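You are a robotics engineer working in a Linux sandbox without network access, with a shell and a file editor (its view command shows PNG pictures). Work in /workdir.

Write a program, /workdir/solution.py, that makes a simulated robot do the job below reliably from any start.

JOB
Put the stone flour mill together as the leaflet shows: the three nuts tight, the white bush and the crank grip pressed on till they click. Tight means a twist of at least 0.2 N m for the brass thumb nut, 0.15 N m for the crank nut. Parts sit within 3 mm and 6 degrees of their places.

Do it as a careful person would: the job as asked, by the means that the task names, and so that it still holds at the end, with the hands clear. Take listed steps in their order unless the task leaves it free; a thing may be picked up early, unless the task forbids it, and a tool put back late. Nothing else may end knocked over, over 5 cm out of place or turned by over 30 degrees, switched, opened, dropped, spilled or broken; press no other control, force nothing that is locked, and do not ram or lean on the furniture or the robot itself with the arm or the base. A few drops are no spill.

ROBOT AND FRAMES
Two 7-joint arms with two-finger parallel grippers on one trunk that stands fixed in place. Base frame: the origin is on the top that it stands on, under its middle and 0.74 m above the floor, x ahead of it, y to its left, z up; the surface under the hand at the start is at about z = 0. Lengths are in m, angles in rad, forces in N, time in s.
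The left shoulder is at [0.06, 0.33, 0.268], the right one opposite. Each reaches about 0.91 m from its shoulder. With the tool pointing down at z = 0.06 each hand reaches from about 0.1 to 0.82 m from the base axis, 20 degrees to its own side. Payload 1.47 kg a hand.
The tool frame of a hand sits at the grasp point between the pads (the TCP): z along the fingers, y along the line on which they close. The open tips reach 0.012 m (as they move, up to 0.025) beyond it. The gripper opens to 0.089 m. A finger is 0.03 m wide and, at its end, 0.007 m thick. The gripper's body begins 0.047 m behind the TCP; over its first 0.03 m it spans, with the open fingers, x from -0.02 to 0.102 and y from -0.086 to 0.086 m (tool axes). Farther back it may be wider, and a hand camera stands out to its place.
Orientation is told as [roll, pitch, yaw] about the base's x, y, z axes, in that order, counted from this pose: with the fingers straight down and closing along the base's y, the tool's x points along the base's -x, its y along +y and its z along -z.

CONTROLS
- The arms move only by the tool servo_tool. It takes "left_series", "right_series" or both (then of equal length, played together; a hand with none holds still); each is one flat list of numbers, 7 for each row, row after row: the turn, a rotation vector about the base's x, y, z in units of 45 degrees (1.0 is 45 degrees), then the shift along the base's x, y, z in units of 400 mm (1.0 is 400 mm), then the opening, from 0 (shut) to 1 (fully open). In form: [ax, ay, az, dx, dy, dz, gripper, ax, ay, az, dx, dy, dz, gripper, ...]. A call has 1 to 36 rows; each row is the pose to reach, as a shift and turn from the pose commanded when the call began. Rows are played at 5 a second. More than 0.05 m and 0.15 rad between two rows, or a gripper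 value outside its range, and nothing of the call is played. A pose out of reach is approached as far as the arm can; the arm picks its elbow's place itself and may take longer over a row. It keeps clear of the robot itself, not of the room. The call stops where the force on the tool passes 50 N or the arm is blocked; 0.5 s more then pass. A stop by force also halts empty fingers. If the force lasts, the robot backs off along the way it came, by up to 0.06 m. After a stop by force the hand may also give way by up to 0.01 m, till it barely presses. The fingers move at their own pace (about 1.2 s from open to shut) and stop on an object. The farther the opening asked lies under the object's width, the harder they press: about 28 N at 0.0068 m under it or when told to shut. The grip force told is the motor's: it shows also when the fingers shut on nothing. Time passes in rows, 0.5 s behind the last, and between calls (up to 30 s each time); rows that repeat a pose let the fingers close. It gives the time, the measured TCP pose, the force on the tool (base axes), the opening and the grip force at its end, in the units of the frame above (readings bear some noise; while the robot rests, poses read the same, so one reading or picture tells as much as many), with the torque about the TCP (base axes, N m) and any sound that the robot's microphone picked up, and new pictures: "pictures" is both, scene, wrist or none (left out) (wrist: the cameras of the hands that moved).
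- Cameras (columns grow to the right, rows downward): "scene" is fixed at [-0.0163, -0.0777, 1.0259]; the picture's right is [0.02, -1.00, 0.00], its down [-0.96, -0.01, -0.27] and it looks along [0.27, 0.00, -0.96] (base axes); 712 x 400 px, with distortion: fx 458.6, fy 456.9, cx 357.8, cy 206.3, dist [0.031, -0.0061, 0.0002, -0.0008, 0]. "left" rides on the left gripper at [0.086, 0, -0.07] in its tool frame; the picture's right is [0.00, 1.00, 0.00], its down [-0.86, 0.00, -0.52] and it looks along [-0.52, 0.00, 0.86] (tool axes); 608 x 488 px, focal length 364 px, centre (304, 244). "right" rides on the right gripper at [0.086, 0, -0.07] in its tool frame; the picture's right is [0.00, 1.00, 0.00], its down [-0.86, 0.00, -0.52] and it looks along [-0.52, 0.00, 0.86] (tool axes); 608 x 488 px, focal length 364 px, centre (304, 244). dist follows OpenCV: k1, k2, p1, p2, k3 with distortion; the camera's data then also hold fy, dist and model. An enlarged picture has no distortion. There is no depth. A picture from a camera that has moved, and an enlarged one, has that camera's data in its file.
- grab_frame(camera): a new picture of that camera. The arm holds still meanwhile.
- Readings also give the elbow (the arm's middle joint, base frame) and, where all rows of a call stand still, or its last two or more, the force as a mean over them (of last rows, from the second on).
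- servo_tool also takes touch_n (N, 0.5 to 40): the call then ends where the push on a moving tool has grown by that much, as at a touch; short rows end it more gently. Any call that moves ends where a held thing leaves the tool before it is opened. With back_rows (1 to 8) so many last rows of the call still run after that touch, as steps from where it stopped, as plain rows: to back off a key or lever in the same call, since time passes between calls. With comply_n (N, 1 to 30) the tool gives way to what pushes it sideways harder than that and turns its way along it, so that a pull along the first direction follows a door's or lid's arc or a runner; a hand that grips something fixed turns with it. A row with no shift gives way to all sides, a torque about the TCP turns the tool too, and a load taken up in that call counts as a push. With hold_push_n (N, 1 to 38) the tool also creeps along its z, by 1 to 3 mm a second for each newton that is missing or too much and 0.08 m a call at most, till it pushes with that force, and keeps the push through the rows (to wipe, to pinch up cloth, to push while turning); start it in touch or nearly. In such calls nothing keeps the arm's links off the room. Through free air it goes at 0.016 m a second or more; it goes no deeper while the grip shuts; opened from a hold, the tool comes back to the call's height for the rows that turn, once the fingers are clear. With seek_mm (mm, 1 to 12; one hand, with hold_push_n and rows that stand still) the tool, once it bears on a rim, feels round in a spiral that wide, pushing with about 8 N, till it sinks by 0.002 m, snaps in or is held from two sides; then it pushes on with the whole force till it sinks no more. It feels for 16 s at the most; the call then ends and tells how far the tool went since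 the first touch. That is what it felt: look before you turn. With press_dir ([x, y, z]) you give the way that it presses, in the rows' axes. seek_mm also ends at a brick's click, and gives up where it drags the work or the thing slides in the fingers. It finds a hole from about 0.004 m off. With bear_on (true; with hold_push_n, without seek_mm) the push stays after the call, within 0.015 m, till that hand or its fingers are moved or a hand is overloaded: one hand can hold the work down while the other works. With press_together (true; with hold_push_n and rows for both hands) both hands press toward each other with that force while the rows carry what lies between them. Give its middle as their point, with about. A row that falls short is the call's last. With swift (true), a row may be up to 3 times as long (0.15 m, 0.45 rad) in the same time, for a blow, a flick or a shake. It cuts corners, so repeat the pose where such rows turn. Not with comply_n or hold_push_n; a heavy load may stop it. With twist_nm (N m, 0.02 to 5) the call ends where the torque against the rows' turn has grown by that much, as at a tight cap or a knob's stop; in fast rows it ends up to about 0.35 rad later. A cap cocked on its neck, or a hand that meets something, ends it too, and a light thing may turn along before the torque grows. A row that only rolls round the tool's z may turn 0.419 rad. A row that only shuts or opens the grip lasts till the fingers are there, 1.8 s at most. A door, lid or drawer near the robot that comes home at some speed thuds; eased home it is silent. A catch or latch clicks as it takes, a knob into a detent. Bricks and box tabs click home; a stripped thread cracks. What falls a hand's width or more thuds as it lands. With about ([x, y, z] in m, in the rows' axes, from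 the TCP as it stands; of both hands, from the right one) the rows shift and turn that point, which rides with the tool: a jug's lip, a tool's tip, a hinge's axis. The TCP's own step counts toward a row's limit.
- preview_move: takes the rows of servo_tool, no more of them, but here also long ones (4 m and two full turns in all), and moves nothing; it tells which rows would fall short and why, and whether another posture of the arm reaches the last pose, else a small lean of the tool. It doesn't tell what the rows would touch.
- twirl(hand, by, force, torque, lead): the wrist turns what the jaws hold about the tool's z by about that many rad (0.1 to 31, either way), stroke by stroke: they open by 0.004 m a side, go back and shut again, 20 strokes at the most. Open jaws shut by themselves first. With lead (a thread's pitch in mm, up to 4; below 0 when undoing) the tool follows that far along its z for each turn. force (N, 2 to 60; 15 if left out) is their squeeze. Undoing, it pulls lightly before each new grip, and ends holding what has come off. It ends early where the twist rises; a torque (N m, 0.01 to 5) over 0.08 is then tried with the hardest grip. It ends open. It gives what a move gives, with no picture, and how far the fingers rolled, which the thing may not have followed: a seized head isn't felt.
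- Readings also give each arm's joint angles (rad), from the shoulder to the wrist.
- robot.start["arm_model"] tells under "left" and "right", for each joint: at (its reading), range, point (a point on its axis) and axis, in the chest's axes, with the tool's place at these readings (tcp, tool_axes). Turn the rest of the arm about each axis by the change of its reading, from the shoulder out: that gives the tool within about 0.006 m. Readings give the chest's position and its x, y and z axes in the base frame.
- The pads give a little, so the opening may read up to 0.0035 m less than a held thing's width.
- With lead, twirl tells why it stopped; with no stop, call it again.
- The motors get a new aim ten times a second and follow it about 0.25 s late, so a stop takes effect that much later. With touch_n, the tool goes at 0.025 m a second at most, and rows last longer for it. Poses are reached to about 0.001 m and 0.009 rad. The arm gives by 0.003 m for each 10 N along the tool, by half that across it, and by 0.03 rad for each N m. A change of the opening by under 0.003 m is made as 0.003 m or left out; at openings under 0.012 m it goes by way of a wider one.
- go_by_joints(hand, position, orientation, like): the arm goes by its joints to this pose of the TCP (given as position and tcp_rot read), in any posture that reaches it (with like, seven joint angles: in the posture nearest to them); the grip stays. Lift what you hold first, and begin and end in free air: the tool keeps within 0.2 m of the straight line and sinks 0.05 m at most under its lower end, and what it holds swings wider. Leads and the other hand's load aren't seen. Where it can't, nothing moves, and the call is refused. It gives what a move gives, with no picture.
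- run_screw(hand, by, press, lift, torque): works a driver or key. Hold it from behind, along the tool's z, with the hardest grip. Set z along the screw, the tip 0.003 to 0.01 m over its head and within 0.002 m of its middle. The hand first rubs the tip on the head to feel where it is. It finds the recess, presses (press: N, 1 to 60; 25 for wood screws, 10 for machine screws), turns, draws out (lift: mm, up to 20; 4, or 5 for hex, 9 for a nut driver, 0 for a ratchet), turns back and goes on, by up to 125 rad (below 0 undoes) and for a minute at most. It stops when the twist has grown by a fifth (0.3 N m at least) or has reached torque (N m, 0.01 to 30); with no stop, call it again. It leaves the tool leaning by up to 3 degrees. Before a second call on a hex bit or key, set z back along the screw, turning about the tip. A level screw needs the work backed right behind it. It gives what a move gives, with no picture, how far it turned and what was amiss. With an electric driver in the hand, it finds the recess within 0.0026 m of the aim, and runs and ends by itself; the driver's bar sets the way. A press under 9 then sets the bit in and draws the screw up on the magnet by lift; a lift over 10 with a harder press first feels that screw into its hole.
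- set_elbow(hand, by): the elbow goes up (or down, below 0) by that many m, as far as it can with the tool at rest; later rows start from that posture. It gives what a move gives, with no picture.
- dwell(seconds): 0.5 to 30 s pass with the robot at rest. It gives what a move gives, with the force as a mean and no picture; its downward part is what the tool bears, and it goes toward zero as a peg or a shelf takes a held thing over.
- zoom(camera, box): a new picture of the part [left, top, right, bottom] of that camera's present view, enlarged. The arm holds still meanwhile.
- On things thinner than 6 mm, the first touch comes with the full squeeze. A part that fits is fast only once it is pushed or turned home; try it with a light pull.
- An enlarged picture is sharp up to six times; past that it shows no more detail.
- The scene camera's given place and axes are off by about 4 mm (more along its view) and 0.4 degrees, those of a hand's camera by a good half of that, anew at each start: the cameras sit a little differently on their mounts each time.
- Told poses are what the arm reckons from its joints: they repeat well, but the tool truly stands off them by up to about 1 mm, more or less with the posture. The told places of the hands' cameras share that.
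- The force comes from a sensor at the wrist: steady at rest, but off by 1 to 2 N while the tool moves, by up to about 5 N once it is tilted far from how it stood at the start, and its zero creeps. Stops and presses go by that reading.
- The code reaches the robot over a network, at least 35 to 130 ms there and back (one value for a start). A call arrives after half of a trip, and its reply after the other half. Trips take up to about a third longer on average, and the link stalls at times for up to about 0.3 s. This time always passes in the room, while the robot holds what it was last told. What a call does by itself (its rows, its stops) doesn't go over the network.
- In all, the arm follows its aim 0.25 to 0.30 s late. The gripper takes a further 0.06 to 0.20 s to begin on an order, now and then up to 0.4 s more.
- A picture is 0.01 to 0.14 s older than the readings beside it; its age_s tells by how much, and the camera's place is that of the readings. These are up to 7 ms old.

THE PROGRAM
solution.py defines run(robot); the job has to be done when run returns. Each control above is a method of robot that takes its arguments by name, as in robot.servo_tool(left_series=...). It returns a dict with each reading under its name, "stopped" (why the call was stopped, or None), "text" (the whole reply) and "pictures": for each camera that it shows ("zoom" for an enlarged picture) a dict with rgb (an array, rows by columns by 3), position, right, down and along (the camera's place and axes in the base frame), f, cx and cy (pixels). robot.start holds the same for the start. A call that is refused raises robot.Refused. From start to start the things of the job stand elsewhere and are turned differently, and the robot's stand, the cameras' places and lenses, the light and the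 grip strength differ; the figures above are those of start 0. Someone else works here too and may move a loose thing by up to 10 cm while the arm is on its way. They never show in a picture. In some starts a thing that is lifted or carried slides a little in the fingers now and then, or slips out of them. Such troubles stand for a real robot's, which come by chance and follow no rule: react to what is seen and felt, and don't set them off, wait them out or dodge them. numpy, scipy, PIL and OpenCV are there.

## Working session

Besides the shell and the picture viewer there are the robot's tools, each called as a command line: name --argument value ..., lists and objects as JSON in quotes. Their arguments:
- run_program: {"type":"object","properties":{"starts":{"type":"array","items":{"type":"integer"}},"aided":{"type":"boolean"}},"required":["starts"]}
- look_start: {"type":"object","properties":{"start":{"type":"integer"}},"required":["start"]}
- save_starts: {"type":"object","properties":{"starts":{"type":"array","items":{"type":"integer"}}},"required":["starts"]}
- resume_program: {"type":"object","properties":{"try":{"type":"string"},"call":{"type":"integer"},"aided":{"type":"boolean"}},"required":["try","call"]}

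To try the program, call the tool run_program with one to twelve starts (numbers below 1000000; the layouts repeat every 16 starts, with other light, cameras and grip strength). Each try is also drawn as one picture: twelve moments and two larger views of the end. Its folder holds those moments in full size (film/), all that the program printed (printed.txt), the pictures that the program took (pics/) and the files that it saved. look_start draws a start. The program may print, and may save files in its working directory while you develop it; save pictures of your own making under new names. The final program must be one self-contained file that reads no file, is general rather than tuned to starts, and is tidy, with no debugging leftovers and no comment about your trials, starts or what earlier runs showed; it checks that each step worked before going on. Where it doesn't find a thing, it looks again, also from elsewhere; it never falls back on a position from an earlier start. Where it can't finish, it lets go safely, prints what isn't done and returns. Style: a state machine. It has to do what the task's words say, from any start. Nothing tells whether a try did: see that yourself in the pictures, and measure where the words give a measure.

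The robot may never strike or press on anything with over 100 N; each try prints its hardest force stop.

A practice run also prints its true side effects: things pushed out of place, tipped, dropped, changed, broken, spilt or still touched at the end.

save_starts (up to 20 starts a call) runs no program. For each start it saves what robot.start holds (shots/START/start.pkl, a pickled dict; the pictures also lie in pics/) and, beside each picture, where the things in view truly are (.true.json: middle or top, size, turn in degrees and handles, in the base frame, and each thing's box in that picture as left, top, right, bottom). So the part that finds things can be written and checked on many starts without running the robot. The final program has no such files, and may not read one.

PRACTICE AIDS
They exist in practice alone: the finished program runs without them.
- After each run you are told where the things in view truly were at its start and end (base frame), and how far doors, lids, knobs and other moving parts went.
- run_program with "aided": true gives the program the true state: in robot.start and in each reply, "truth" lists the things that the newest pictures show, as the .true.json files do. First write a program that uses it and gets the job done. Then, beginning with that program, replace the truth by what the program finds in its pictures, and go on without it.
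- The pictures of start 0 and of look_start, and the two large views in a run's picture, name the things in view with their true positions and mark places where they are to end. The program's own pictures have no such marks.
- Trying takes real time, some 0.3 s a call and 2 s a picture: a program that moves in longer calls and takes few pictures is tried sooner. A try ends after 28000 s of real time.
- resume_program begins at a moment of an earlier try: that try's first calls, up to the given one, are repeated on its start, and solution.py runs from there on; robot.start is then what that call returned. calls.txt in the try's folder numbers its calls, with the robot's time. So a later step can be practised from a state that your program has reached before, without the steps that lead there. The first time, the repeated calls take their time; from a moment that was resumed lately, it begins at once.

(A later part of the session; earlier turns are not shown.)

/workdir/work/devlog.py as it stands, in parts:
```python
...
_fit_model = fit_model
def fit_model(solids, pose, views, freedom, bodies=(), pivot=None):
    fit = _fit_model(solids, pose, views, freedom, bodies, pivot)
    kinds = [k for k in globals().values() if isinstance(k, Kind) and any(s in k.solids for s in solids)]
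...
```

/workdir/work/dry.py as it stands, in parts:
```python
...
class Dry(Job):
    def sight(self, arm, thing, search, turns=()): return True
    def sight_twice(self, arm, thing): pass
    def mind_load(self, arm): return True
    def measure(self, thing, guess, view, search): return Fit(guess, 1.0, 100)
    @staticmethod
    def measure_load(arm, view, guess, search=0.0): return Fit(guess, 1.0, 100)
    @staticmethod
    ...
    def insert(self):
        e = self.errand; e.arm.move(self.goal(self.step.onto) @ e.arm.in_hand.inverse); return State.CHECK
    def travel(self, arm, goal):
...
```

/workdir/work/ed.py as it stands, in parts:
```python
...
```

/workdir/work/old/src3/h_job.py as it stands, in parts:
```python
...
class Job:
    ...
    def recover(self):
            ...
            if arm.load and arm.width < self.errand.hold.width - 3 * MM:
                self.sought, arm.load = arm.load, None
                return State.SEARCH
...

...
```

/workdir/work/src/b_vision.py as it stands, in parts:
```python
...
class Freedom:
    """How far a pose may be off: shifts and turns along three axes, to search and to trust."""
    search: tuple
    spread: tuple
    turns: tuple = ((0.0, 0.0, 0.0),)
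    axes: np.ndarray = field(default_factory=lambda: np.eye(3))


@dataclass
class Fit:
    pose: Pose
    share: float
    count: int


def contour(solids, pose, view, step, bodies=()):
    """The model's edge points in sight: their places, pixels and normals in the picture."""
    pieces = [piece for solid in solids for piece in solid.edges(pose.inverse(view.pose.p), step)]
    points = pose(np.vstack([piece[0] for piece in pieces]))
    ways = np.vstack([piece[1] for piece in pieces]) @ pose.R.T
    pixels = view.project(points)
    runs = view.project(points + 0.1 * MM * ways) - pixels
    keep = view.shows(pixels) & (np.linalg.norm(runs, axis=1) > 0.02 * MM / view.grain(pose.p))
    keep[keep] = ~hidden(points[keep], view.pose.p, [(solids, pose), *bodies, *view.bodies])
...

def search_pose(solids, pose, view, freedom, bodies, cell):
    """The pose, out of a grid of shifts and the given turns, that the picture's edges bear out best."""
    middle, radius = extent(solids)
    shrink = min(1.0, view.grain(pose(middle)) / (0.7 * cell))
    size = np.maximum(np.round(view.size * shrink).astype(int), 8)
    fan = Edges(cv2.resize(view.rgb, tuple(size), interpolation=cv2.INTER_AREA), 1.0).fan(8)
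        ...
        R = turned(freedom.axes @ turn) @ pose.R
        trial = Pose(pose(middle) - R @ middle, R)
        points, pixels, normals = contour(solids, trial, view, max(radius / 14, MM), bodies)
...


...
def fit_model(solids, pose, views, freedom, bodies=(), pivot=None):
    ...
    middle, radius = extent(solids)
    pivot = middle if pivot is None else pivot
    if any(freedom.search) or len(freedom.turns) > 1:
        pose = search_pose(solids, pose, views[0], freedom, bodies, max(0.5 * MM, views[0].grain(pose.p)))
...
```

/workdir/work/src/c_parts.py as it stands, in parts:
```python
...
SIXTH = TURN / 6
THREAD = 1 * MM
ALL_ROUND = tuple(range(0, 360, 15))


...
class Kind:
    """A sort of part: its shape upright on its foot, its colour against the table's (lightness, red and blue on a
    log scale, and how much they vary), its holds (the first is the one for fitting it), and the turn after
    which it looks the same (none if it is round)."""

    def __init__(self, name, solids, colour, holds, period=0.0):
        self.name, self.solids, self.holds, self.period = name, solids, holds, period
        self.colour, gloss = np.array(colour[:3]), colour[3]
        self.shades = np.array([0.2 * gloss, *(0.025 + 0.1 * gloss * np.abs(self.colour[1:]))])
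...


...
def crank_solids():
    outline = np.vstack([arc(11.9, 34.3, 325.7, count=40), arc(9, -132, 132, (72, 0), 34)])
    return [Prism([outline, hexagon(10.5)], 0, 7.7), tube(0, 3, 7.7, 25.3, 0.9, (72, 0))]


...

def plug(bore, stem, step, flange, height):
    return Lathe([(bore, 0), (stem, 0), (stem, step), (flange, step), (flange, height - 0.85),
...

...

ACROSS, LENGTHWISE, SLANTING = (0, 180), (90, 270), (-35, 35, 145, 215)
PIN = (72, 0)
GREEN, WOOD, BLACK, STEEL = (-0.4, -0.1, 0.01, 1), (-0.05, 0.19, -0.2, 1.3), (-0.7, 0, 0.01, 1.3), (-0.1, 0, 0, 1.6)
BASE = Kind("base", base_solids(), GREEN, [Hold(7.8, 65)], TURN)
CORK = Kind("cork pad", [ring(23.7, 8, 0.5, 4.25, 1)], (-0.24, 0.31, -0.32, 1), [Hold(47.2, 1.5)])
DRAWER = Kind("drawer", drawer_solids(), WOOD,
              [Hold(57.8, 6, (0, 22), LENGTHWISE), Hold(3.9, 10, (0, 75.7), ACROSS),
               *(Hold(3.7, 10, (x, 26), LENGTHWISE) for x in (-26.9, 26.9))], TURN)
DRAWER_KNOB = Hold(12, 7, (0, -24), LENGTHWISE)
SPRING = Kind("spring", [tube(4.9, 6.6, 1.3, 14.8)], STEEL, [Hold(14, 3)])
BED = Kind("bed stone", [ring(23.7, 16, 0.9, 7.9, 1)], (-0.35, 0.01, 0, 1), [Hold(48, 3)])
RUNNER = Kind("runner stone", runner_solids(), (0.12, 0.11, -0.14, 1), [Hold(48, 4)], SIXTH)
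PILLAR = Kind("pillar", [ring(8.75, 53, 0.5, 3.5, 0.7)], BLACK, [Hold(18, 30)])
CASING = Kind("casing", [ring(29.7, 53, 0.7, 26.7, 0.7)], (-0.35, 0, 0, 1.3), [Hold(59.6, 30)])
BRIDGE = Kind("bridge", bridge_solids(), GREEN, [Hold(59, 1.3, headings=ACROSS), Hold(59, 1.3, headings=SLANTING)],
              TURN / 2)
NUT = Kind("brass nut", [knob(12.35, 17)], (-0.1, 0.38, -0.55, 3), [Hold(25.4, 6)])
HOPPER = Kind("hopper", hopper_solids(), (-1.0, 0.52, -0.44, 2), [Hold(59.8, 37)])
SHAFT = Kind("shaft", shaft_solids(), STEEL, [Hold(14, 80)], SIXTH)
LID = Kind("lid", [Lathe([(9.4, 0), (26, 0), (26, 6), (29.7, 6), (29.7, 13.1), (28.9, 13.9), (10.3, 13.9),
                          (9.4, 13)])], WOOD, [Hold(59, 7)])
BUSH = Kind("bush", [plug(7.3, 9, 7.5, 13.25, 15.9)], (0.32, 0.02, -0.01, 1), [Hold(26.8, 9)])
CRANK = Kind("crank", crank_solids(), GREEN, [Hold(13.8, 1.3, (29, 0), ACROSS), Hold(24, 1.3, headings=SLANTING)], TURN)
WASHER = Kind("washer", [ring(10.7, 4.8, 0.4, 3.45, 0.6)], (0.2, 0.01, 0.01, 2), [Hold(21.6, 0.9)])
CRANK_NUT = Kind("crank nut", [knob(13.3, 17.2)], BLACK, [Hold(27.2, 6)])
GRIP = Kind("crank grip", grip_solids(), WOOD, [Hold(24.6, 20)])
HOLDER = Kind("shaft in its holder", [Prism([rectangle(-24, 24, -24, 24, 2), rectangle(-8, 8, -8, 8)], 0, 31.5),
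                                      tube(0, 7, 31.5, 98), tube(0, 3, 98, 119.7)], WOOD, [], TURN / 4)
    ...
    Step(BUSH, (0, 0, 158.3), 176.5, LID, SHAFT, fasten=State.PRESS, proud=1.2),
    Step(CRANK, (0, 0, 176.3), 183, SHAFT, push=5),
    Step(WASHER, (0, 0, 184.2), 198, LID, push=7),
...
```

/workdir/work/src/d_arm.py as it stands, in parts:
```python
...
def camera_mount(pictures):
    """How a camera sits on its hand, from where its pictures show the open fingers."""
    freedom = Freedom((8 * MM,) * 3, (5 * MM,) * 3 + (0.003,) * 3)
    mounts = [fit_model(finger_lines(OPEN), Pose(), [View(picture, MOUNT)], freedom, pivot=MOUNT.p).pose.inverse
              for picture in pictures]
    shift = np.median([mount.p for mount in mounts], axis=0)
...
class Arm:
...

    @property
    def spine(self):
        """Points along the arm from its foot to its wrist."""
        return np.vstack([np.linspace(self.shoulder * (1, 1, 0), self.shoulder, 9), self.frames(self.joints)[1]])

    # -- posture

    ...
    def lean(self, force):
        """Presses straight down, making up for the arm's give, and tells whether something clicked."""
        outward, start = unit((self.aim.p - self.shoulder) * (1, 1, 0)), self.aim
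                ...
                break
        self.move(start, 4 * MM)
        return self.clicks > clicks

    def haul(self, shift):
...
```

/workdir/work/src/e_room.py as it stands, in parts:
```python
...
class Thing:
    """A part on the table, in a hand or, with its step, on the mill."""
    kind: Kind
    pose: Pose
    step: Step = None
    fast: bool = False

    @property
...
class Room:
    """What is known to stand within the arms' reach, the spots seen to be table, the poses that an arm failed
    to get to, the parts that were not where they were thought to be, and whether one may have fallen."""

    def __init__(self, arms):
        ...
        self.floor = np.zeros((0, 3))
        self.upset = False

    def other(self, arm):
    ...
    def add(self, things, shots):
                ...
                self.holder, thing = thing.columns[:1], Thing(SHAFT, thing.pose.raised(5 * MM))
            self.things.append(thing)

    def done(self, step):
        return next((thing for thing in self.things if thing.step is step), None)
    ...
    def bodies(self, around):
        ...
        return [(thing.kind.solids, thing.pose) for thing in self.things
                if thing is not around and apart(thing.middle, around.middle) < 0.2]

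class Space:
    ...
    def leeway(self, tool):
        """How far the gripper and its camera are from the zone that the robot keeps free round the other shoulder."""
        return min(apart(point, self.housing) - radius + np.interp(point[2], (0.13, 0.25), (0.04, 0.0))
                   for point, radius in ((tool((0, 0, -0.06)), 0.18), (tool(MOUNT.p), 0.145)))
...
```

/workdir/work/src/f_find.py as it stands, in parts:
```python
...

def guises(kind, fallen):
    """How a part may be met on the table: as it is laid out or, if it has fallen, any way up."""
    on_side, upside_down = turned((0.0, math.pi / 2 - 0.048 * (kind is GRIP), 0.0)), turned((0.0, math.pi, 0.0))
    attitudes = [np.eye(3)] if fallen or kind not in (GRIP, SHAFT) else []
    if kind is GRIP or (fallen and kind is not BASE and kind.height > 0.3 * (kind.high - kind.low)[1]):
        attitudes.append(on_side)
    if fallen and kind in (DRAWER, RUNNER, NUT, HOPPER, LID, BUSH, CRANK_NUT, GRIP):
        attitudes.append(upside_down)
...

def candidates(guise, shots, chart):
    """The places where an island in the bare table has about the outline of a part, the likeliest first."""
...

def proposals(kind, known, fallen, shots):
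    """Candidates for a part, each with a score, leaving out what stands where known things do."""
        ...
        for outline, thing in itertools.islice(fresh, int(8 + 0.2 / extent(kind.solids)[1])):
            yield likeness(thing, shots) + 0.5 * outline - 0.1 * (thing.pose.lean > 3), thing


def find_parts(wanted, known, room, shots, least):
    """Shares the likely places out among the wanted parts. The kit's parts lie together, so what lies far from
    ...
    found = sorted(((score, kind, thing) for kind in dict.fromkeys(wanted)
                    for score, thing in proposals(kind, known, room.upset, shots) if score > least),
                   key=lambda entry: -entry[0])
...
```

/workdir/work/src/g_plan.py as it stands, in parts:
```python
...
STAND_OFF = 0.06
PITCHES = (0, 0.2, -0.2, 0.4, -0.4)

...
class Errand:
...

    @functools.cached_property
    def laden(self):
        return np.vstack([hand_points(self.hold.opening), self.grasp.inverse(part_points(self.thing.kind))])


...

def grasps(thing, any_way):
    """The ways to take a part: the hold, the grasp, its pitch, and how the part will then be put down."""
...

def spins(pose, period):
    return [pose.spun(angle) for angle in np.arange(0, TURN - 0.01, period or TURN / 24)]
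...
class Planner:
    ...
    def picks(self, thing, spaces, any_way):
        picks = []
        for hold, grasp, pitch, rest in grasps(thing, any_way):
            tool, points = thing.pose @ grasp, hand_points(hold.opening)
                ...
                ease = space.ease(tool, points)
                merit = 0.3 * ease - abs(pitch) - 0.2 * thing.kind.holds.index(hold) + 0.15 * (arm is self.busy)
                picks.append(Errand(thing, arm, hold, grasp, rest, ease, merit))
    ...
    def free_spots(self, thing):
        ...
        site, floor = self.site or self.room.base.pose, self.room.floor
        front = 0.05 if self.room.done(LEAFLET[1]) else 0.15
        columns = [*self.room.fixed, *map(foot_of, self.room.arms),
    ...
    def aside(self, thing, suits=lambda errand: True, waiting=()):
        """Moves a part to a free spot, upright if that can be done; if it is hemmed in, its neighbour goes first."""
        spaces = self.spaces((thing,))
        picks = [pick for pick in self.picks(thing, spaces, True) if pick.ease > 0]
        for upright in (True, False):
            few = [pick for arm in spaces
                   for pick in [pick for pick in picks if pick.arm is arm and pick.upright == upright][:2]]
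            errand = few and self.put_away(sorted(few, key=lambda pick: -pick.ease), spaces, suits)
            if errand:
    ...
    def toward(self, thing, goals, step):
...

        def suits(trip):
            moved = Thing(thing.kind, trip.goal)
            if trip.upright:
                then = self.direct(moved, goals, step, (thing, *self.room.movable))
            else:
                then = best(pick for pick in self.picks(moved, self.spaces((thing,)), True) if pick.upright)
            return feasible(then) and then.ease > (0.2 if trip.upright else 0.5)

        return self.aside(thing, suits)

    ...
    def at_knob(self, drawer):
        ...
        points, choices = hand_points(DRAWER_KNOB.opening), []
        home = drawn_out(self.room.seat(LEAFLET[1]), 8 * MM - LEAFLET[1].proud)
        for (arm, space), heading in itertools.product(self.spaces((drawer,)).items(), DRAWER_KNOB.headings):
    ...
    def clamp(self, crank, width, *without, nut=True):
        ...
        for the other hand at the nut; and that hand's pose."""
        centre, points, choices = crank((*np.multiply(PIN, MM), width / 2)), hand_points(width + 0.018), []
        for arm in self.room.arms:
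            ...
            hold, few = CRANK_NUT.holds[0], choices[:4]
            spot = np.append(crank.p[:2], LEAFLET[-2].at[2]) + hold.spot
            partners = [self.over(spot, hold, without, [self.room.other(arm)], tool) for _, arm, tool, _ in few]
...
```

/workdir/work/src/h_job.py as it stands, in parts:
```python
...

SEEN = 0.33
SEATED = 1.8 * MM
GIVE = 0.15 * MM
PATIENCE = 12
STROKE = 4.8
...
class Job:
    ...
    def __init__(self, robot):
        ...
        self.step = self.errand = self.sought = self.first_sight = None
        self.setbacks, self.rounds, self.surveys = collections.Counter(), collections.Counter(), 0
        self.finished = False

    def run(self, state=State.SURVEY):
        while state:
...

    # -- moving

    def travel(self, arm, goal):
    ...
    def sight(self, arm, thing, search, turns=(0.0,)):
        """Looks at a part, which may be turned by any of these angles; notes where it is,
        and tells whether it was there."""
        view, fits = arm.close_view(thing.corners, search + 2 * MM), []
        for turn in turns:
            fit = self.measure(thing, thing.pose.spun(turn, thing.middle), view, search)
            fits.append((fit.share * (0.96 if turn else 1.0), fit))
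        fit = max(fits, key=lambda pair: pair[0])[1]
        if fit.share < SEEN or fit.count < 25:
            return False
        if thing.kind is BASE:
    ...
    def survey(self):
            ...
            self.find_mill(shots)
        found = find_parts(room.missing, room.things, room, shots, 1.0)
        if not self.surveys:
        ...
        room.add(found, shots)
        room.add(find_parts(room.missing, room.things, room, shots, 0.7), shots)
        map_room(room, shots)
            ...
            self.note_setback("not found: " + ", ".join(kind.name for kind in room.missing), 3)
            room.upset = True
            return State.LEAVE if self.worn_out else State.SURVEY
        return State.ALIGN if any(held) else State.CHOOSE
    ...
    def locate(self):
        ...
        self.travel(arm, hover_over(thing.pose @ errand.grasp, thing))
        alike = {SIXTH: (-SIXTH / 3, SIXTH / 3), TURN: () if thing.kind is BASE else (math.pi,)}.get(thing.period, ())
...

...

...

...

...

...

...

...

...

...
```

```bash
cd /workdir/work; cat > p2.py <<'EOF'
from ed import *
# ---- parts
sub(C, '''log scale, and how much they vary), its holds (the first is the one for fitting it), and the turn after
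    which it looks the same (none if it is round)."""

    def __init__(self, name, solids, colour, holds, period=0.0):
        self.name, self.solids, self.holds, self.period = name, solids, holds, period
''', '''log scale, and how much they vary), its holds (the first is the one for fitting it), the turn after which
    it looks the same (none if it is round), and the other angles at which it can lie on the table."""

    def __init__(self, name, solids, colour, holds, period=0.0, leans=()):
        self.name, self.solids, self.holds, self.period = name, solids, holds, period
        self.leans = np.radians([0, *leans])
''')
between(C, 'ACROSS, LENGTHWISE', 'HOLDER = Kind', '''ACROSS, LENGTHWISE, SLANTING = (0, 180), (90, 270), (-35, 35, 145, 215)
GREEN, WOOD, BLACK, STEEL = (-0.4, -0.1, 0.01, 1), (-0.05, 0.19, -0.2, 1.3), (-0.7, 0, 0.01, 1.3), (-0.1, 0, 0, 1.6)
BASE = Kind("base", base_solids(), GREEN, [Hold(7.8, 65)], TURN)
CORK = Kind("cork pad", [ring(23.7, 8, 0.5, 4.25, 1)], (-0.24, 0.31, -0.32, 1), [Hold(47.2, 1.5)])
DRAWER = Kind("drawer", drawer_solids(), WOOD,
              [Hold(57.8, 6, (0, 22), LENGTHWISE), Hold(3.9, 10, (0, 75.7), ACROSS),
               *(Hold(3.7, 10, (x, 26), LENGTHWISE) for x in (-26.9, 26.9))], TURN, leans=(180,))
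DRAWER_KNOB = Hold(12, 7, (0, -24), LENGTHWISE)
SPRING = Kind("spring", [tube(4.9, 6.6, 1.3, 14.8)], STEEL, [Hold(14, 3)], leans=(90,))
BED = Kind("bed stone", [ring(23.7, 16, 0.9, 7.9, 1)], (-0.35, 0.01, 0, 1), [Hold(48, 3)], leans=(90,))
RUNNER = Kind("runner stone", runner_solids(), (0.12, 0.11, -0.14, 1), [Hold(48, 4)], SIXTH, leans=(90, 180))
PILLAR = Kind("pillar", [ring(8.75, 53, 0.5, 3.5, 0.7)], BLACK, [Hold(18, 30)], leans=(90,))
CASING = Kind("casing", [ring(29.7, 53, 0.7, 26.7, 0.7)], (-0.35, 0, 0, 1.3), [Hold(59.6, 30)], leans=(90,))
BRIDGE = Kind("bridge", bridge_solids(), GREEN, [Hold(59, 1.3, headings=ACROSS), Hold(59, 1.3, headings=SLANTING)],
              TURN / 2)
NUT = Kind("brass nut", [knob(12.35, 17)], (-0.1, 0.38, -0.55, 3), [Hold(25.4, 6)], leans=(43, 90, 180))
HOPPER = Kind("hopper", hopper_solids(), (-1.0, 0.52, -0.44, 2), [Hold(59.8, 37)], leans=(69.5, 180))
SHAFT = Kind("shaft", shaft_solids(), STEEL, [Hold(14, 80)], SIXTH, leans=(90,))
LID = Kind("lid", lid_solids(), WOOD, [Hold(59, 7)], leans=(180,))
BUSH = Kind("bush", [plug(7.3, 9, 7.5, 13.25, 15.9)], (0.32, 0.02, -0.01, 1), [Hold(26.8, 9)], leans=(60.5, 90, 180))
CRANK = Kind("crank", crank_solids(), GREEN,
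             [Hold(13.8, 1.3, (29, 0), ACROSS), Hold(24, 1.3, headings=SLANTING), Hold(6, 11, THROW)], TURN, leans=(-168,))
PIN = Kind("crank's pin", CRANK.solids[1:], STEEL, [])
WASHER = Kind("washer", [ring(10.7, 4.8, 0.4, 3.45, 0.6)], (0.2, 0.01, 0.01, 2), [Hold(21.6, 0.9)])
CRANK_NUT = Kind("crank nut", [knob(13.3, 17.2)], BLACK, [Hold(27.2, 6)], leans=(38.5, 90, 180))
GRIP = Kind("crank grip", grip_solids(), WOOD, [Hold(24.6, 20)], leans=(87.2, 180))
''')
sub(C, 'THREAD = 1 * MM\n', 'THREAD = 1 * MM\nTHROW = (72, 0)\n')
sub(C, '''arc(9, -132, 132, (72, 0), 34)])
    return [Prism([outline, hexagon(10.5)], 0, 7.7), tube(0, 3, 7.7, 25.3, 0.9, (72, 0))]
''', '''arc(9, -132, 132, THROW, 34)])
    return [Prism([outline, hexagon(10.5)], 0, 7.7), tube(0, 3, 7.7, 25.3, 0.9, THROW)]
''')
sub(C, 'def plug(', '''def lid_solids():
    return [Lathe([(9.4, 0), (26, 0), (26, 6), (29.7, 6), (29.7, 13.1), (28.9, 13.9), (10.3, 13.9), (9.4, 13)])]


def plug(''')
between(C, '    Step(CRANK, ', None, '''    Step(CRANK, (0, 0, 175.8), 183, SHAFT, push=5),
    Step(WASHER, (0, 0, 183.7), 198, LID, push=7),
    Step(CRANK_NUT, (0, 0, 188.4), 198, LID, fasten=State.TIGHTEN, proud=6, twist=0.15),
    Step(GRIP, (*THROW, 183.5), 201.1, CRANK, push=2.5, fasten=State.SQUEEZE, proud=2),
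]
''')
# ---- room
sub(E, '''    """A part on the table, in a hand or, with its step, on the mill."""
    kind: Kind
    pose: Pose
    step: Step = None
    fast: bool = False
''', '''    """A part on the table, in a hand or, with its step, on the mill. A stray one may lie any way up."""
    kind: Kind
    pose: Pose
    step: Step = None
    fast: bool = False
    stray: bool = False
''')
sub(E, '''    to get to, the parts that were not where they were thought to be, and whether one may have fallen."""''',
       '''    to get to, and the parts that were not where they were thought to be."""''')
sub(E, '        self.upset = False\n', '')
sub(E, 'if thing is not around and apart(thing.middle, around.middle) < 0.2]', 'if around.kind.solids[0] not in thing.kind.solids and apart(thing.middle, around.middle) < 0.2]')
sub(E, 'np.interp(point[2], (0.13, 0.25), (0.04, 0.0))', 'np.interp(point[2], (0.13, 0.25, 0.4), (0.04, 0.0, -0.02))')
sub(E, '''            self.things.append(thing)

    def done''', '''            self.things.append(thing)

    def done''')
# ---- finder
between(F, 'def guises(', 'def candidates(', '''def guises(kind, fallen):
    """How a part may be met on the table: as it is laid out or, if it may have fallen, any way up."""
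    leans = kind.leans if fallen else {GRIP: kind.leans[1:2], SHAFT: ()}.get(kind, kind.leans[:1])
    return [Thing(kind, resting(kind, turned((0, lean, 0)))) for lean in leans] + [Thing(HOLDER, Pose())] * (kind is SHAFT)


''')
sub(F, '''yield likeness(thing, shots) + 0.5 * outline - 0.1 * (thing.pose.lean > 3), thing''',
       '''thing.stray = fallen and thing.kind not in (BASE, HOLDER)
            yield likeness(thing, shots) + 0.5 * outline - 0.03 * fallen * thing.pose.lean, thing''')
sub(F, 'def find_parts(wanted, known, room, shots, least):', 'def find_parts(wanted, known, room, shots, least, fallen=False):')
sub(F, 'proposals(kind, known, room.upset, shots)', 'proposals(kind, known, fallen, shots)')
# ---- vision
sub(B, '''def search_pose(solids, pose, view, freedom, bodies, cell):
    """The pose, out of a grid of shifts and the given turns, that the picture's edges bear out best."""
    middle, radius = extent(solids)
''', '''def search_pose(solids, pose, view, freedom, bodies, cell):
    """The pose, out of a grid of shifts and the given turns, that the picture's edges bear out best."""
    middle, radius = extent(solids)
    pivot = middle if freedom.pivot is None else freedom.pivot
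''')
sub(B, 'trial = Pose(pose(middle) - R @ middle, R)', 'trial = Pose(pose(pivot) - R @ pivot, R)')
sub(B, '''    """How far a pose may be off: shifts and turns along three axes, to search and to trust."""''',
       '''    """How far a pose may be off: shifts and turns along three axes, to search and to trust.
    The turns are about the model's middle unless a pivot is given."""''')
sub(B, '''    axes: np.ndarray = field(default_factory=lambda: np.eye(3))
''', '''    axes: np.ndarray = field(default_factory=lambda: np.eye(3))
    pivot: np.ndarray = None
''')
sub(B, 'def fit_model(solids, pose, views, freedom, bodies=(), pivot=None):', 'def fit_model(solids, pose, views, freedom, bodies=()):')
sub(B, '    pivot = middle if pivot is None else pivot\n', '    pivot = middle if freedom.pivot is None else freedom.pivot\n')
sub(B, '''    share: float
    count: int
''', '''    share: float
    count: int

    @property
    def seen(self):
        return self.share > 0.33 and self.count >= 25

    @property
    def evidence(self):
        """How many more of the model's edge points were found than were not."""
        return self.count * (2 * self.share - 1)
''')
sub(D, '(5 * MM,) * 3 + (0.003,) * 3)', '(5 * MM,) * 3 + (0.003,) * 3, pivot=MOUNT.p)')
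sub(D, '''[View(picture, MOUNT)], freedom, pivot=MOUNT.p).pose.inverse
              for picture in pictures]''', '''[View(picture, MOUNT)], freedom).pose.inverse for picture in pictures]''')
sub('/workdir/work/devlog.py', 'def fit_model(solids, pose, views, freedom, bodies=(), pivot=None):\n    fit = _fit_model(solids, pose, views, freedom, bodies, pivot)', 'def fit_model(solids, pose, views, freedom, bodies=()):\n    fit = _fit_model(solids, pose, views, freedom, bodies)')
# ---- planner
sub(G, 'PITCHES = (0, 0.2, -0.2, 0.4, -0.4)', 'CLAMP_SLACK = 0.028\nPITCHES = (0, 0.2, -0.2, 0.4, -0.4, 0.6, -0.6)')
sub(G, '''    @property
    def upright(self):
        return self.rest.lean < 0.1
''', '''    @functools.cached_property
    def attitude(self):
        return attitude(settled(self.thing.kind, self.rest))
''')
between(G, 'def grasps(', 'def spins(', '''def settled(kind, pose):
    """Where a part comes to lie that is let go in this pose: it tips over its lowest edge toward upright."""
    fall = pose.lean - max(lean for lean in np.abs(kind.leans) if lean < pose.lean + 0.1)
    if fall < 0.1:
        return pose
    edge = min(pose(part_points(kind)), key=lambda point: point[2])
    R = turned(fall * unit(cross(pose.R[:, 2], UP)))
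    return resting(kind, R @ pose.R).shifted((edge + R @ (pose(kind.middle) - edge)) * (1, 1, 0))


def attitude(pose):
    """0 for a part that stands upright, 1 for one on its side, 2 for one upside down."""
    return int(np.searchsorted((0.4, 2.3), pose.lean))


def grasps(thing, any_way):
    """The ways to take a part: the hold, the grasp, how awkward it is, and how the part will then be put down."""
    kind, pose, hold = thing.kind, thing.pose, thing.kind.holds[0]
    upright, as_it_lies = resting(kind, np.eye(3)), resting(kind, pose.R)
    if attitude(pose) == 0:
        for hold in kind.holds if any_way else [hold]:
            for heading, pitch in itertools.product(hold.headings, PITCHES if any_way else (0,)):
                yield hold, grasp_pose(hold.spot, hold, heading, pitch), abs(pitch), upright
    elif any_way and attitude(pose) == 1:
        x, y, z = pose((*hold.spot[:2], max(hold.spot[2], 0.65 * kind.height)))
        spot, heading = (x, y, max(z - 10 * MM, MM)), math.atan2(pose.R[1, 2], pose.R[0, 2])
        for turn, pitch in ((0, 0.9), (0, 1.05), (math.pi, -0.6), (0, 0.5), (math.pi, -0.3)):
            if pose.lean - abs(pitch) < 1.0:
                yield hold, pose.inverse @ grasp_pose(spot, hold, heading + turn, pitch), 0.0, upright
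        for turn, pitch in itertools.product((0, math.pi), PITCHES):
            yield hold, pose.inverse @ grasp_pose(spot, hold, heading + turn, pitch), abs(pitch), as_it_lies
    elif any_way:
        spot, lean = (*pose((*hold.spot[:2], kind.middle[2]))[:2], MM), math.pi / 2 if math.pi / 2 in kind.leans else 1.36
        for heading, pitch in itertools.product(hold.headings, (1.05, *PITCHES)):
            tool = grasp_pose(spot, hold, pose.yaw + heading, pitch)
            yield hold, pose.inverse @ tool, abs(pitch), as_it_lies
            if pitch in (1.05, -0.6):
                axis = -np.sign(pitch) * tool.R[:, 1]
                turn = angle_about(axis, pose.R[:, 2], UP) % TURN - lean
                yield hold, pose.inverse @ tool, 0.0, resting(kind, turned(turn * axis) @ pose.R)


''')
sub(G, 'for hold, grasp, pitch, rest in grasps(thing, any_way):', 'for hold, grasp, awkward, rest in grasps(thing, any_way):')
sub(G, 'merit = 0.3 * ease - abs(pitch) - ', 'merit = 0.3 * ease - awkward - ')
sub(G, '''        """Moves a part to a free spot, upright if that can be done; if it is hemmed in, its neighbour goes first."""''',
       '''        """Moves a part to a free spot, as near upright as it can be; if it is hemmed in, its neighbour goes first."""''')
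sub(G, '''        for upright in (True, False):
            few = [pick for arm in spaces
                   for pick in [pick for pick in picks if pick.arm is arm and pick.upright == upright][:2]]
''', '''        for way_up in range(3):
            few = [pick for arm in spaces
                   for pick in [pick for pick in picks if pick.arm is arm and pick.attitude == way_up][:2]]
''')
between(G, '        def suits(trip):', '        return self.aside(thing, suits)', '''        def suits(trip):
            moved = Thing(thing.kind, settled(thing.kind, trip.goal))
            if trip.attitude:
                picks = self.picks(moved, self.spaces((thing,)), True)
                return any(pick.attitude < trip.attitude and pick.ease > 0.5 for pick in picks)
            then = self.direct(moved, goals, step, (thing, *self.room.movable))
            return feasible(then) and then.ease > 0.2

''')
sub(G, 'crank((*np.multiply(PIN, MM), width / 2)), hand_points(width + 0.018), []', 'crank((*PIN.middle[:2], width / 2)), hand_points(width + CLAMP_SLACK), []')
# ---- job
sub(H, 'SEEN = 0.33\n', '')
sub(H, 'GIVE = 0.15 * MM\n', 'CAUGHT = {State.TIGHTEN: 1.5 * MM, State.SQUEEZE: 10 * MM}\nGIVE = 0.15 * MM\nCRANK_AND_GRIP = 46 * MM\n')
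sub(H, '''        self.finished = False

    def run''', '''        self.finished = False

    def run''')
sub(H, '''        and tells whether it was there."""
        view, fits = arm.close_view(thing.corners, search + 2 * MM), []
''', '''        and tells whether it was there."""
        if thing.kind is CRANK and thing.pose.p[2] > BASE.height:
            return self.sight_crank(arm, thing)
        view, fits = arm.close_view(thing.corners, search + 2 * MM), []
''')
sub(H, '        if fit.share < SEEN or fit.count < 25:\n', '        if not fit.seen:\n')
sub(H, '''    @staticmethod
    def measure_load(''', '''    def sight_crank(self, arm, crank):
        """Finds how the crank is turned on its shaft. Its end may hang a little till its nut is tight."""
        room = self.room
        hub = flat(*room.fitted(LID).pose.p[:2], step_of(CRANK).at[2], crank.pose.yaw)
        droops = (0.0,) if any(thing.kind is CRANK_NUT and thing.fast for thing in room.mill) else (0.0, 0.05, 0.1)
        for span in (0.24, math.pi):
            yaws = np.arange(-span, span, 0.02)
            view = arm.close_view(np.vstack([hub.spun(yaw)(CRANK.corners) for yaw in yaws]))
            turns = [turn_of(about_z(yaw) @ turned((0, droop, 0))) for yaw in yaws for droop in droops]
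            spread = (2 * MM, 2 * MM, 0, *(0.003 + 0.2 * max(droops),) * 2, 0.1)
            freedom = Freedom((1.5 * MM, 1.5 * MM, 0), spread, turns, hub.R, np.zeros(3))
            fit = fit_model(CRANK.solids, hub, [view], freedom, room.bodies(crank))
            if fit.seen and fit.share > 0.45:
                level_pose = flat(*fit.pose.p, fit.pose.yaw)
                for grip in (thing for thing in room.mill if thing.kind is GRIP):
                    grip.pose = level_pose @ crank.pose.inverse @ grip.pose
                crank.pose = level_pose
                return True
        return False

    def sight_twice(self, arm, thing):
        """Finds the place and the height of a part under the hand by looking at it from two sides."""
        across, targets, start = [], [], arm.aim
        for side in sorted((-1, 1), key=lambda side: side * arm.sign * arm.joints[6]):
            if arm.load:
                arm.move(start.shifted(side * 0.035 * start.R[:, 1]), 0.02)
            else:
                arm.wind_to(side * TURN / 4)
            search = 3 * MM if thing.kind is PIN else 6 * MM
            fit = self.measure(thing, thing.pose, arm.close_view(thing.corners, search + 2 * MM), search)
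            if not fit.seen:
                raise Trouble(f"the {thing.kind.name} is not where it was")
            middle = fit.pose(thing.kind.middle)
            ray = unit(middle - arm.tool(arm.mount.p))
            across.append(np.eye(3) - np.outer(ray, ray))
            targets.append(across[-1] @ middle)
        thing.pose = thing.pose.shifted(np.linalg.solve(sum(across), sum(targets)) - thing.middle)

    def identify(self, arm, thing):
        """Tells from close by which way up a stray part lies."""
        view, kind, fits = arm.close_view(thing.corners, 0.02), thing.kind, []
        for guise in (guise for guise in guises(kind, True) if guise.kind is kind):
            turns = [(0, 0, yaw) for yaw in np.arange(0, guise.period or 0.01, 2 * MM / extent(kind.solids)[1])]
            freedom = Freedom((10 * MM, 10 * MM, 0), (5 * MM, 5 * MM, 0, 0, 0, 0.1 * bool(guise.period)), turns)
            guess = guise.pose.shifted(thing.middle * (1, 1, 0))
            fits.append(fit_model(kind.solids, guess, [view], freedom, self.room.bodies(thing)))
        thing.pose = max((fit for fit in fits if fit.seen), key=lambda fit: fit.evidence, default=thing).pose
        thing.stray = False

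    @staticmethod
    def measure_load(''')
between(H, '''    def sight_twice(self, arm, thing):
        """Finds the place and the height of a part under the hand by looking at it from opposite''', '    def clamp_crank', '''    def look_at_crank(self):
        """Takes a hand over the crank's nut and looks at the mill; returns that arm and its pose at the nut."""
        room, hold = self.room, CRANK_NUT.holds[0]
        nut, own = room.fitted(CRANK_NUT), [thing for thing in room.mill if thing.kind in (CRANK, GRIP, CRANK_NUT)]
        _, arm, tool = self.planner.over(nut.pose(hold.spot), hold, own)
        self.take_over(arm)
        self.travel(arm, hover_over(tool, max(own, key=lambda thing: thing.top)))
        if not (self.sight(arm, room.base, 8 * MM) and self.sight_crank(arm, room.fitted(CRANK))):
            arm.wind_to(math.pi / 2 * (-1) ** round(self.setbacks[self.step]))
            if not (self.sight(arm, room.base, 8 * MM) and self.sight_crank(arm, room.fitted(CRANK))):
                raise Trouble("the crank can't be made out")
        return arm, grasp_pose(nut.pose(hold.spot), hold, tool.yaw)

''')
sub(H, '''        crank = self.room.fitted(CRANK)
        own = [''', '''        self.look_at_crank()
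        crank = self.room.fitted(CRANK)
        own = [''')
sub(H, 'arm.set_opening(width + 0.018)', 'arm.set_opening(width + CLAMP_SLACK)')
sub(H, '''        found = find_parts(room.missing, room.things, room, shots, 1.0)''', '''        found = find_parts(room.missing, room.things, room, shots, 1.0, self.surveys > 0)''')
sub(H, 'room.add(find_parts(room.missing, room.things, room, shots, 0.7), shots)', 'room.add(find_parts(room.missing, room.things, room, shots, 0.7, self.surveys > 0), shots)')
sub(H, '            room.upset = True\n', '')
sub(H, 'self.sought, arm.load, self.room.upset = arm.load, None, True', 'self.sought, arm.load = arm.load, None')
sub(H, '''        alike = {SIXTH''', '''        if thing.stray:
            self.identify(arm, thing)
        alike = {SIXTH''')
sub(H, 'fit.pose if fit.share > SEEN else thing.pose', 'fit.pose if fit.seen else thing.pose')
sub(H, '''        thing.pose = goal
        self.let_go(arm, thing, errand.hold.opening)
        if self.sight(arm, thing, 6 * MM) or self.worn_out:
''', '''        thing.pose = goal
        self.let_go(arm, thing, errand.hold.opening)
        thing.pose, thing.stray = settled(thing.kind, goal), self.setbacks[self.step] > 0
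        if self.sight(arm, thing, 6 * MM + apart(thing.pose.p, goal.p) / 3) or self.worn_out:
''')
sub(H, '''            return State.SEARCH
        return State.SLIDE if''', '''            return State.SEARCH
        if step.kind is GRIP:
            pin = Thing(PIN, room.fitted(CRANK).pose)
            self.sight_twice(arm, pin)
            room.fitted(CRANK).pose = pin.pose
        return State.SLIDE if''')
sub(H, '''        rest, past = end.p[2], -0.5 * MM if step.kind is GRIP else 4 * MM

        def tool(pose, height):
            return pose.raised(height - pose.p[2]) @ arm.in_hand.inverse
''', '''        rest, past, tries = end.p[2], -0.5 * MM if step.kind is GRIP else 4 * MM, self.jams[step]
        nudge = 0.3 * MM * min(tries, 3) * about_z(2.4 * tries)[:, 0] * (step.push < 8)

        def tool(pose, height):
            return pose.raised(height - pose.p[2]).shifted(nudge) @ arm.in_hand.inverse
''')
sub(H, '''        free = arm.force
''', '''        free, self.clicks_before = arm.force, self.clicks
''')
sub(H, '''        if short() <= SEATED or (step.fasten is State.TIGHTEN and arm.load.pose.p[2] < step.entry - 1.5 * MM):
            return State.CHECK
''', '''        if short() <= SEATED or arm.load.pose.p[2] < step.entry - CAUGHT.get(step.fasten, math.inf):
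            return State.CHECK
        self.jams[step] += 1
''')
sub(H, '''        arm.move(arm.aim.raised(self.over_mill - arm.load.pose.p[2]), 0.01)
        return State.ALIGN if self.setbacks[step] % 3 else State.RECOVER''', '''        arm.move(arm.aim.raised(self.over_mill - arm.load.pose.p[2]), 0.01)
        return State.ALIGN if self.jams[step] % 3 else State.RECOVER''')
sub(H, '''        self.setbacks, self.rounds, self.surveys = collections.Counter(), collections.Counter(), 0
''', '''        self.setbacks, self.rounds, self.jams = (collections.Counter() for _ in range(3))
        self.surveys = self.clicks_before = 0
''')
sub(H, '''    # -- moving
''', '''    @property
    def clicks(self):
        return sum(arm.clicks for arm in self.arms)

    # -- moving
''')
sub(H, '''        bush.fast = arm.lean(30)
        arm.back_off()
''', '''        arm.lean(30)
        arm.back_off()
        bush.fast = self.clicks > self.clicks_before
''')
between(H, '    def squeeze(self):', '    def recover(self):', '''    def squeeze(self):
        grip = self.room.done(self.step)
        if self.clicks == self.clicks_before:
            self.clamp_crank(CRANK_AND_GRIP, False)[0].back_off()
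        grip.fast = self.clicks > self.clicks_before
        if not grip.fast:
            raise Trouble("it did not click")
        grip.pose = grip.pose.raised(self.step.at[2] - grip.pose.p[2])
        print("crank grip: clicked home")
        return State.CHOOSE

    def finish(self):
        room, (arm, tool) = self.room, self.look_at_crank()
        nut, crank, hold = room.fitted(CRANK_NUT), room.fitted(CRANK), CRANK_NUT.holds[0]
        turn = wrap(crank.pose.yaw - room.base.pose.yaw)
        if abs(turn) < math.radians(1.5):
            self.finished = True
            return State.LEAVE
        tool = self.come_over(arm, nut, tool)
        arm.wind_to(-turn / 2)
        self.descend(arm, Pose(tool.p, arm.aim.R), hold.opening)
        arm.shut_on(hold.width)
        start, past = arm.tool.yaw, math.copysign(0.1, turn) if abs(turn) > 0.2 else 0.0
        angles = [*np.linspace(0, turn + past, 3 + int(abs(turn) / 0.1)), turn]
        arm.play([arm.aim.spun(-angle) for angle in angles], twist_nm=0.1)
        for thing in (crank, room.fitted(GRIP)):
            thing.pose = thing.pose.spun(wrap(arm.tool.yaw - start), nut.pose.p)
        self.let_go(arm, nut, hold.opening)
        self.setbacks[None] += 3
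        return State.CHOOSE

''')
sub(D, '''        """Presses straight down, making up for the arm's give, and tells whether something clicked."""''', '''        """Presses straight down till something clicks, making up for the arm's give."""''')
sub(D, '''        self.move(start, 4 * MM)
        return self.clicks > clicks
''', '''        self.move(start, 4 * MM)
''')
open(C, 'a').write('''

def step_of(kind):
    return next(step for step in LEAFLET if step.kind is kind)
''')
sub(G, 'self.room.done(LEAFLET[1])', 'self.room.done(step_of(DRAWER))')
sub(G, 'self.room.seat(LEAFLET[1]), 8 * MM - LEAFLET[1].proud', 'self.room.seat(step_of(DRAWER)), 8 * MM - step_of(DRAWER).proud')
sub(G, 'LEAFLET[-2].at[2]', 'step_of(CRANK_NUT).at[2]')
EOF
python3 p2.py && grep -n "SEEN\|upset\|\.upright\|PIN" src/*.py | cut -c1-150; sed -i 's/^Arm.lean = .*/def _lean(self, *a): self.clicks += 1\nArm.lean = _lean/; s/    def sight_twice(self, arm, thing): pass/    def sight_twice(self, arm, thing): pass\n    def sight_crank(self, arm, thing): return True\n    def identify(self, arm, thing): thing.stray = False/' dry.py; sed -i 's/e = self.errand; e.arm.move(self.goal/self.clicks_before = self.clicks; e = self.errand; e.arm.move(self.goal/' dry.py; python3 - <<'EOF'
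from sv import *
fn='/workdir/work/cache/room14.pkl'
things, clutter, holder, floor = load(fn)
out=[]
for n,p,R in things:
    if n=='crank':
        t=Thing(CRANK,Pose(p,R)); q=resting(CRANK,about_z(math.radians(-105))).shifted((0.156,-0.398,0)); p,R=q.p,q.R
    out.append((n,p,R))
pickle.dump((out,clutter,holder,floor),open(fn,'wb'))
EOF
(python3 dry.py 14,0,1,2,3,4,5,6 > d1.txt &  python3 dry.py 7,8,9,10,11,12,13,15 > d2.txt; wait); cat d1.txt d2.txt | grep -v "^   [a-z]*.*: .* from" ; grep -A14 "layout 14" d1.txt
```

```text
src/c_parts.py:120:PIN = Kind("crank's pin", CRANK.solids[1:], STEEL, [])
src/g_plan.py:299:        centre, points, choices = crank((*PIN.middle[:2], width / 2)), hand_points(width + CLAMP_SLACK), []
src/h_job.py:160:            search = 3 * MM if thing.kind is PIN else 6 * MM
src/h_job.py:365:            pin = Thing(PIN, room.fitted(CRANK).pose)
layout 14
   => finished True trips 24 sim 594 calls 366 cpu 14
layout 0
   => finished True trips 25 sim 611 calls 377 cpu 13
layout 1
   => finished True trips 28 sim 680 calls 415 cpu 13
layout 2
   => finished True trips 26 sim 654 calls 392 cpu 15
layout 3
   => finished True trips 27 sim 616 calls 380 cpu 15
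layout 4
      ?? limit left [0.593 0.092 0.2  ] [ 0.413  0.12   0.     2.253 -0.053  0.172 -3.05 ] 0.25065821570746016
   => finished True trips 26 sim 619 calls 383 cpu 14
layout 5
   => finished True trips 26 sim 621 calls 374 cpu 14
layout 6
   => finished True trips 26 sim 621 calls 377 cpu 15
layout 7
   => finished True trips 26 sim 655 calls 396 cpu 13
layout 8
   => finished True trips 26 sim 630 calls 387 cpu 14
layout 9
   => finished True trips 24 sim 627 calls 375 cpu 15
layout 10
   => finished True trips 24 sim 579 calls 363 cpu 13
layout 11
   => finished True trips 27 sim 618 calls 373 cpu 18
layout 12
   => finished True trips 23 sim 535 calls 336 cpu 12
layout 13
   NO ROUTE right [ 0.08 -0.75  0.35] -> [0.27  0.33  0.071] load None comfort -1.00 locate
bed stone: could not look at a part from close by: the right hand did not get there
   => finished True trips 25 sim 622 calls 381 cpu 21
layout 15
   => finished True trips 23 sim 562 calls 347 cpu 11
layout 14
   drawer: hopper left from [ 0.21 -0.11] to (array([ 0.28, -0.25]), 60) ease 1.17 w 60 lean 0.00 cpu 0
   bed stone: bed stone right from [0.07 0.09] to (array([0.15, 0.06]), -30) ease 0.37 w 48 lean 0.20 cpu 0
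   bridge: bridge left from [0.57 0.06] to SEAT ease 0.24 w 59 lean 0.00 cpu 0
   brass nut: brass nut right from [ 0.09 -0.21] to (array([ 0.17, -0.17]), 0) ease 1.16 w 25 lean 0.60 cpu 0
   brass nut: brass nut left from [ 0.17 -0.17] to SEAT ease 0.38 w 25 lean 0.00 cpu 0
   crank: crank right from [ 0.16 -0.4 ] to (array([ 0.23, -0.22]), -60) ease 1.02 w 6 lean 0.40 cpu 1
   crank grip: crank grip left from [0.43 0.19] to (array([0.41, 0.12]), -120) ease 0.22 w 25 lean 0.60 cpu 0
   => finished True trips 24 sim 594 calls 366 cpu 14
layout 0
   cork pad: cork pad right from [0.13 0.04] to SEAT ease 0.37 w 47 lean 0.00 cpu 0
   drawer: pillar right from [ 0.32 -0.08] to (array([ 0.18, -0.04]), 0) ease 1.21 w 18 lean 0.00 cpu 0
   drawer: pillar right from [ 0.32 -0.14] to (array([ 0.18, -0.1 ]), 30) ease 1.18 w 18 lean 0.00 cpu 0
   drawer: drawer right from [ 0.19 -0.29] to (array([ 0.28, -0.31]), 150) ease 1.17 w 4 lean 0.40 cpu 0
   bed stone: bed stone left from [0.17 0.27] to (array([0.23, 0.17]), -90) ease 1.14 w 48 lean 0.60 cpu 0
```

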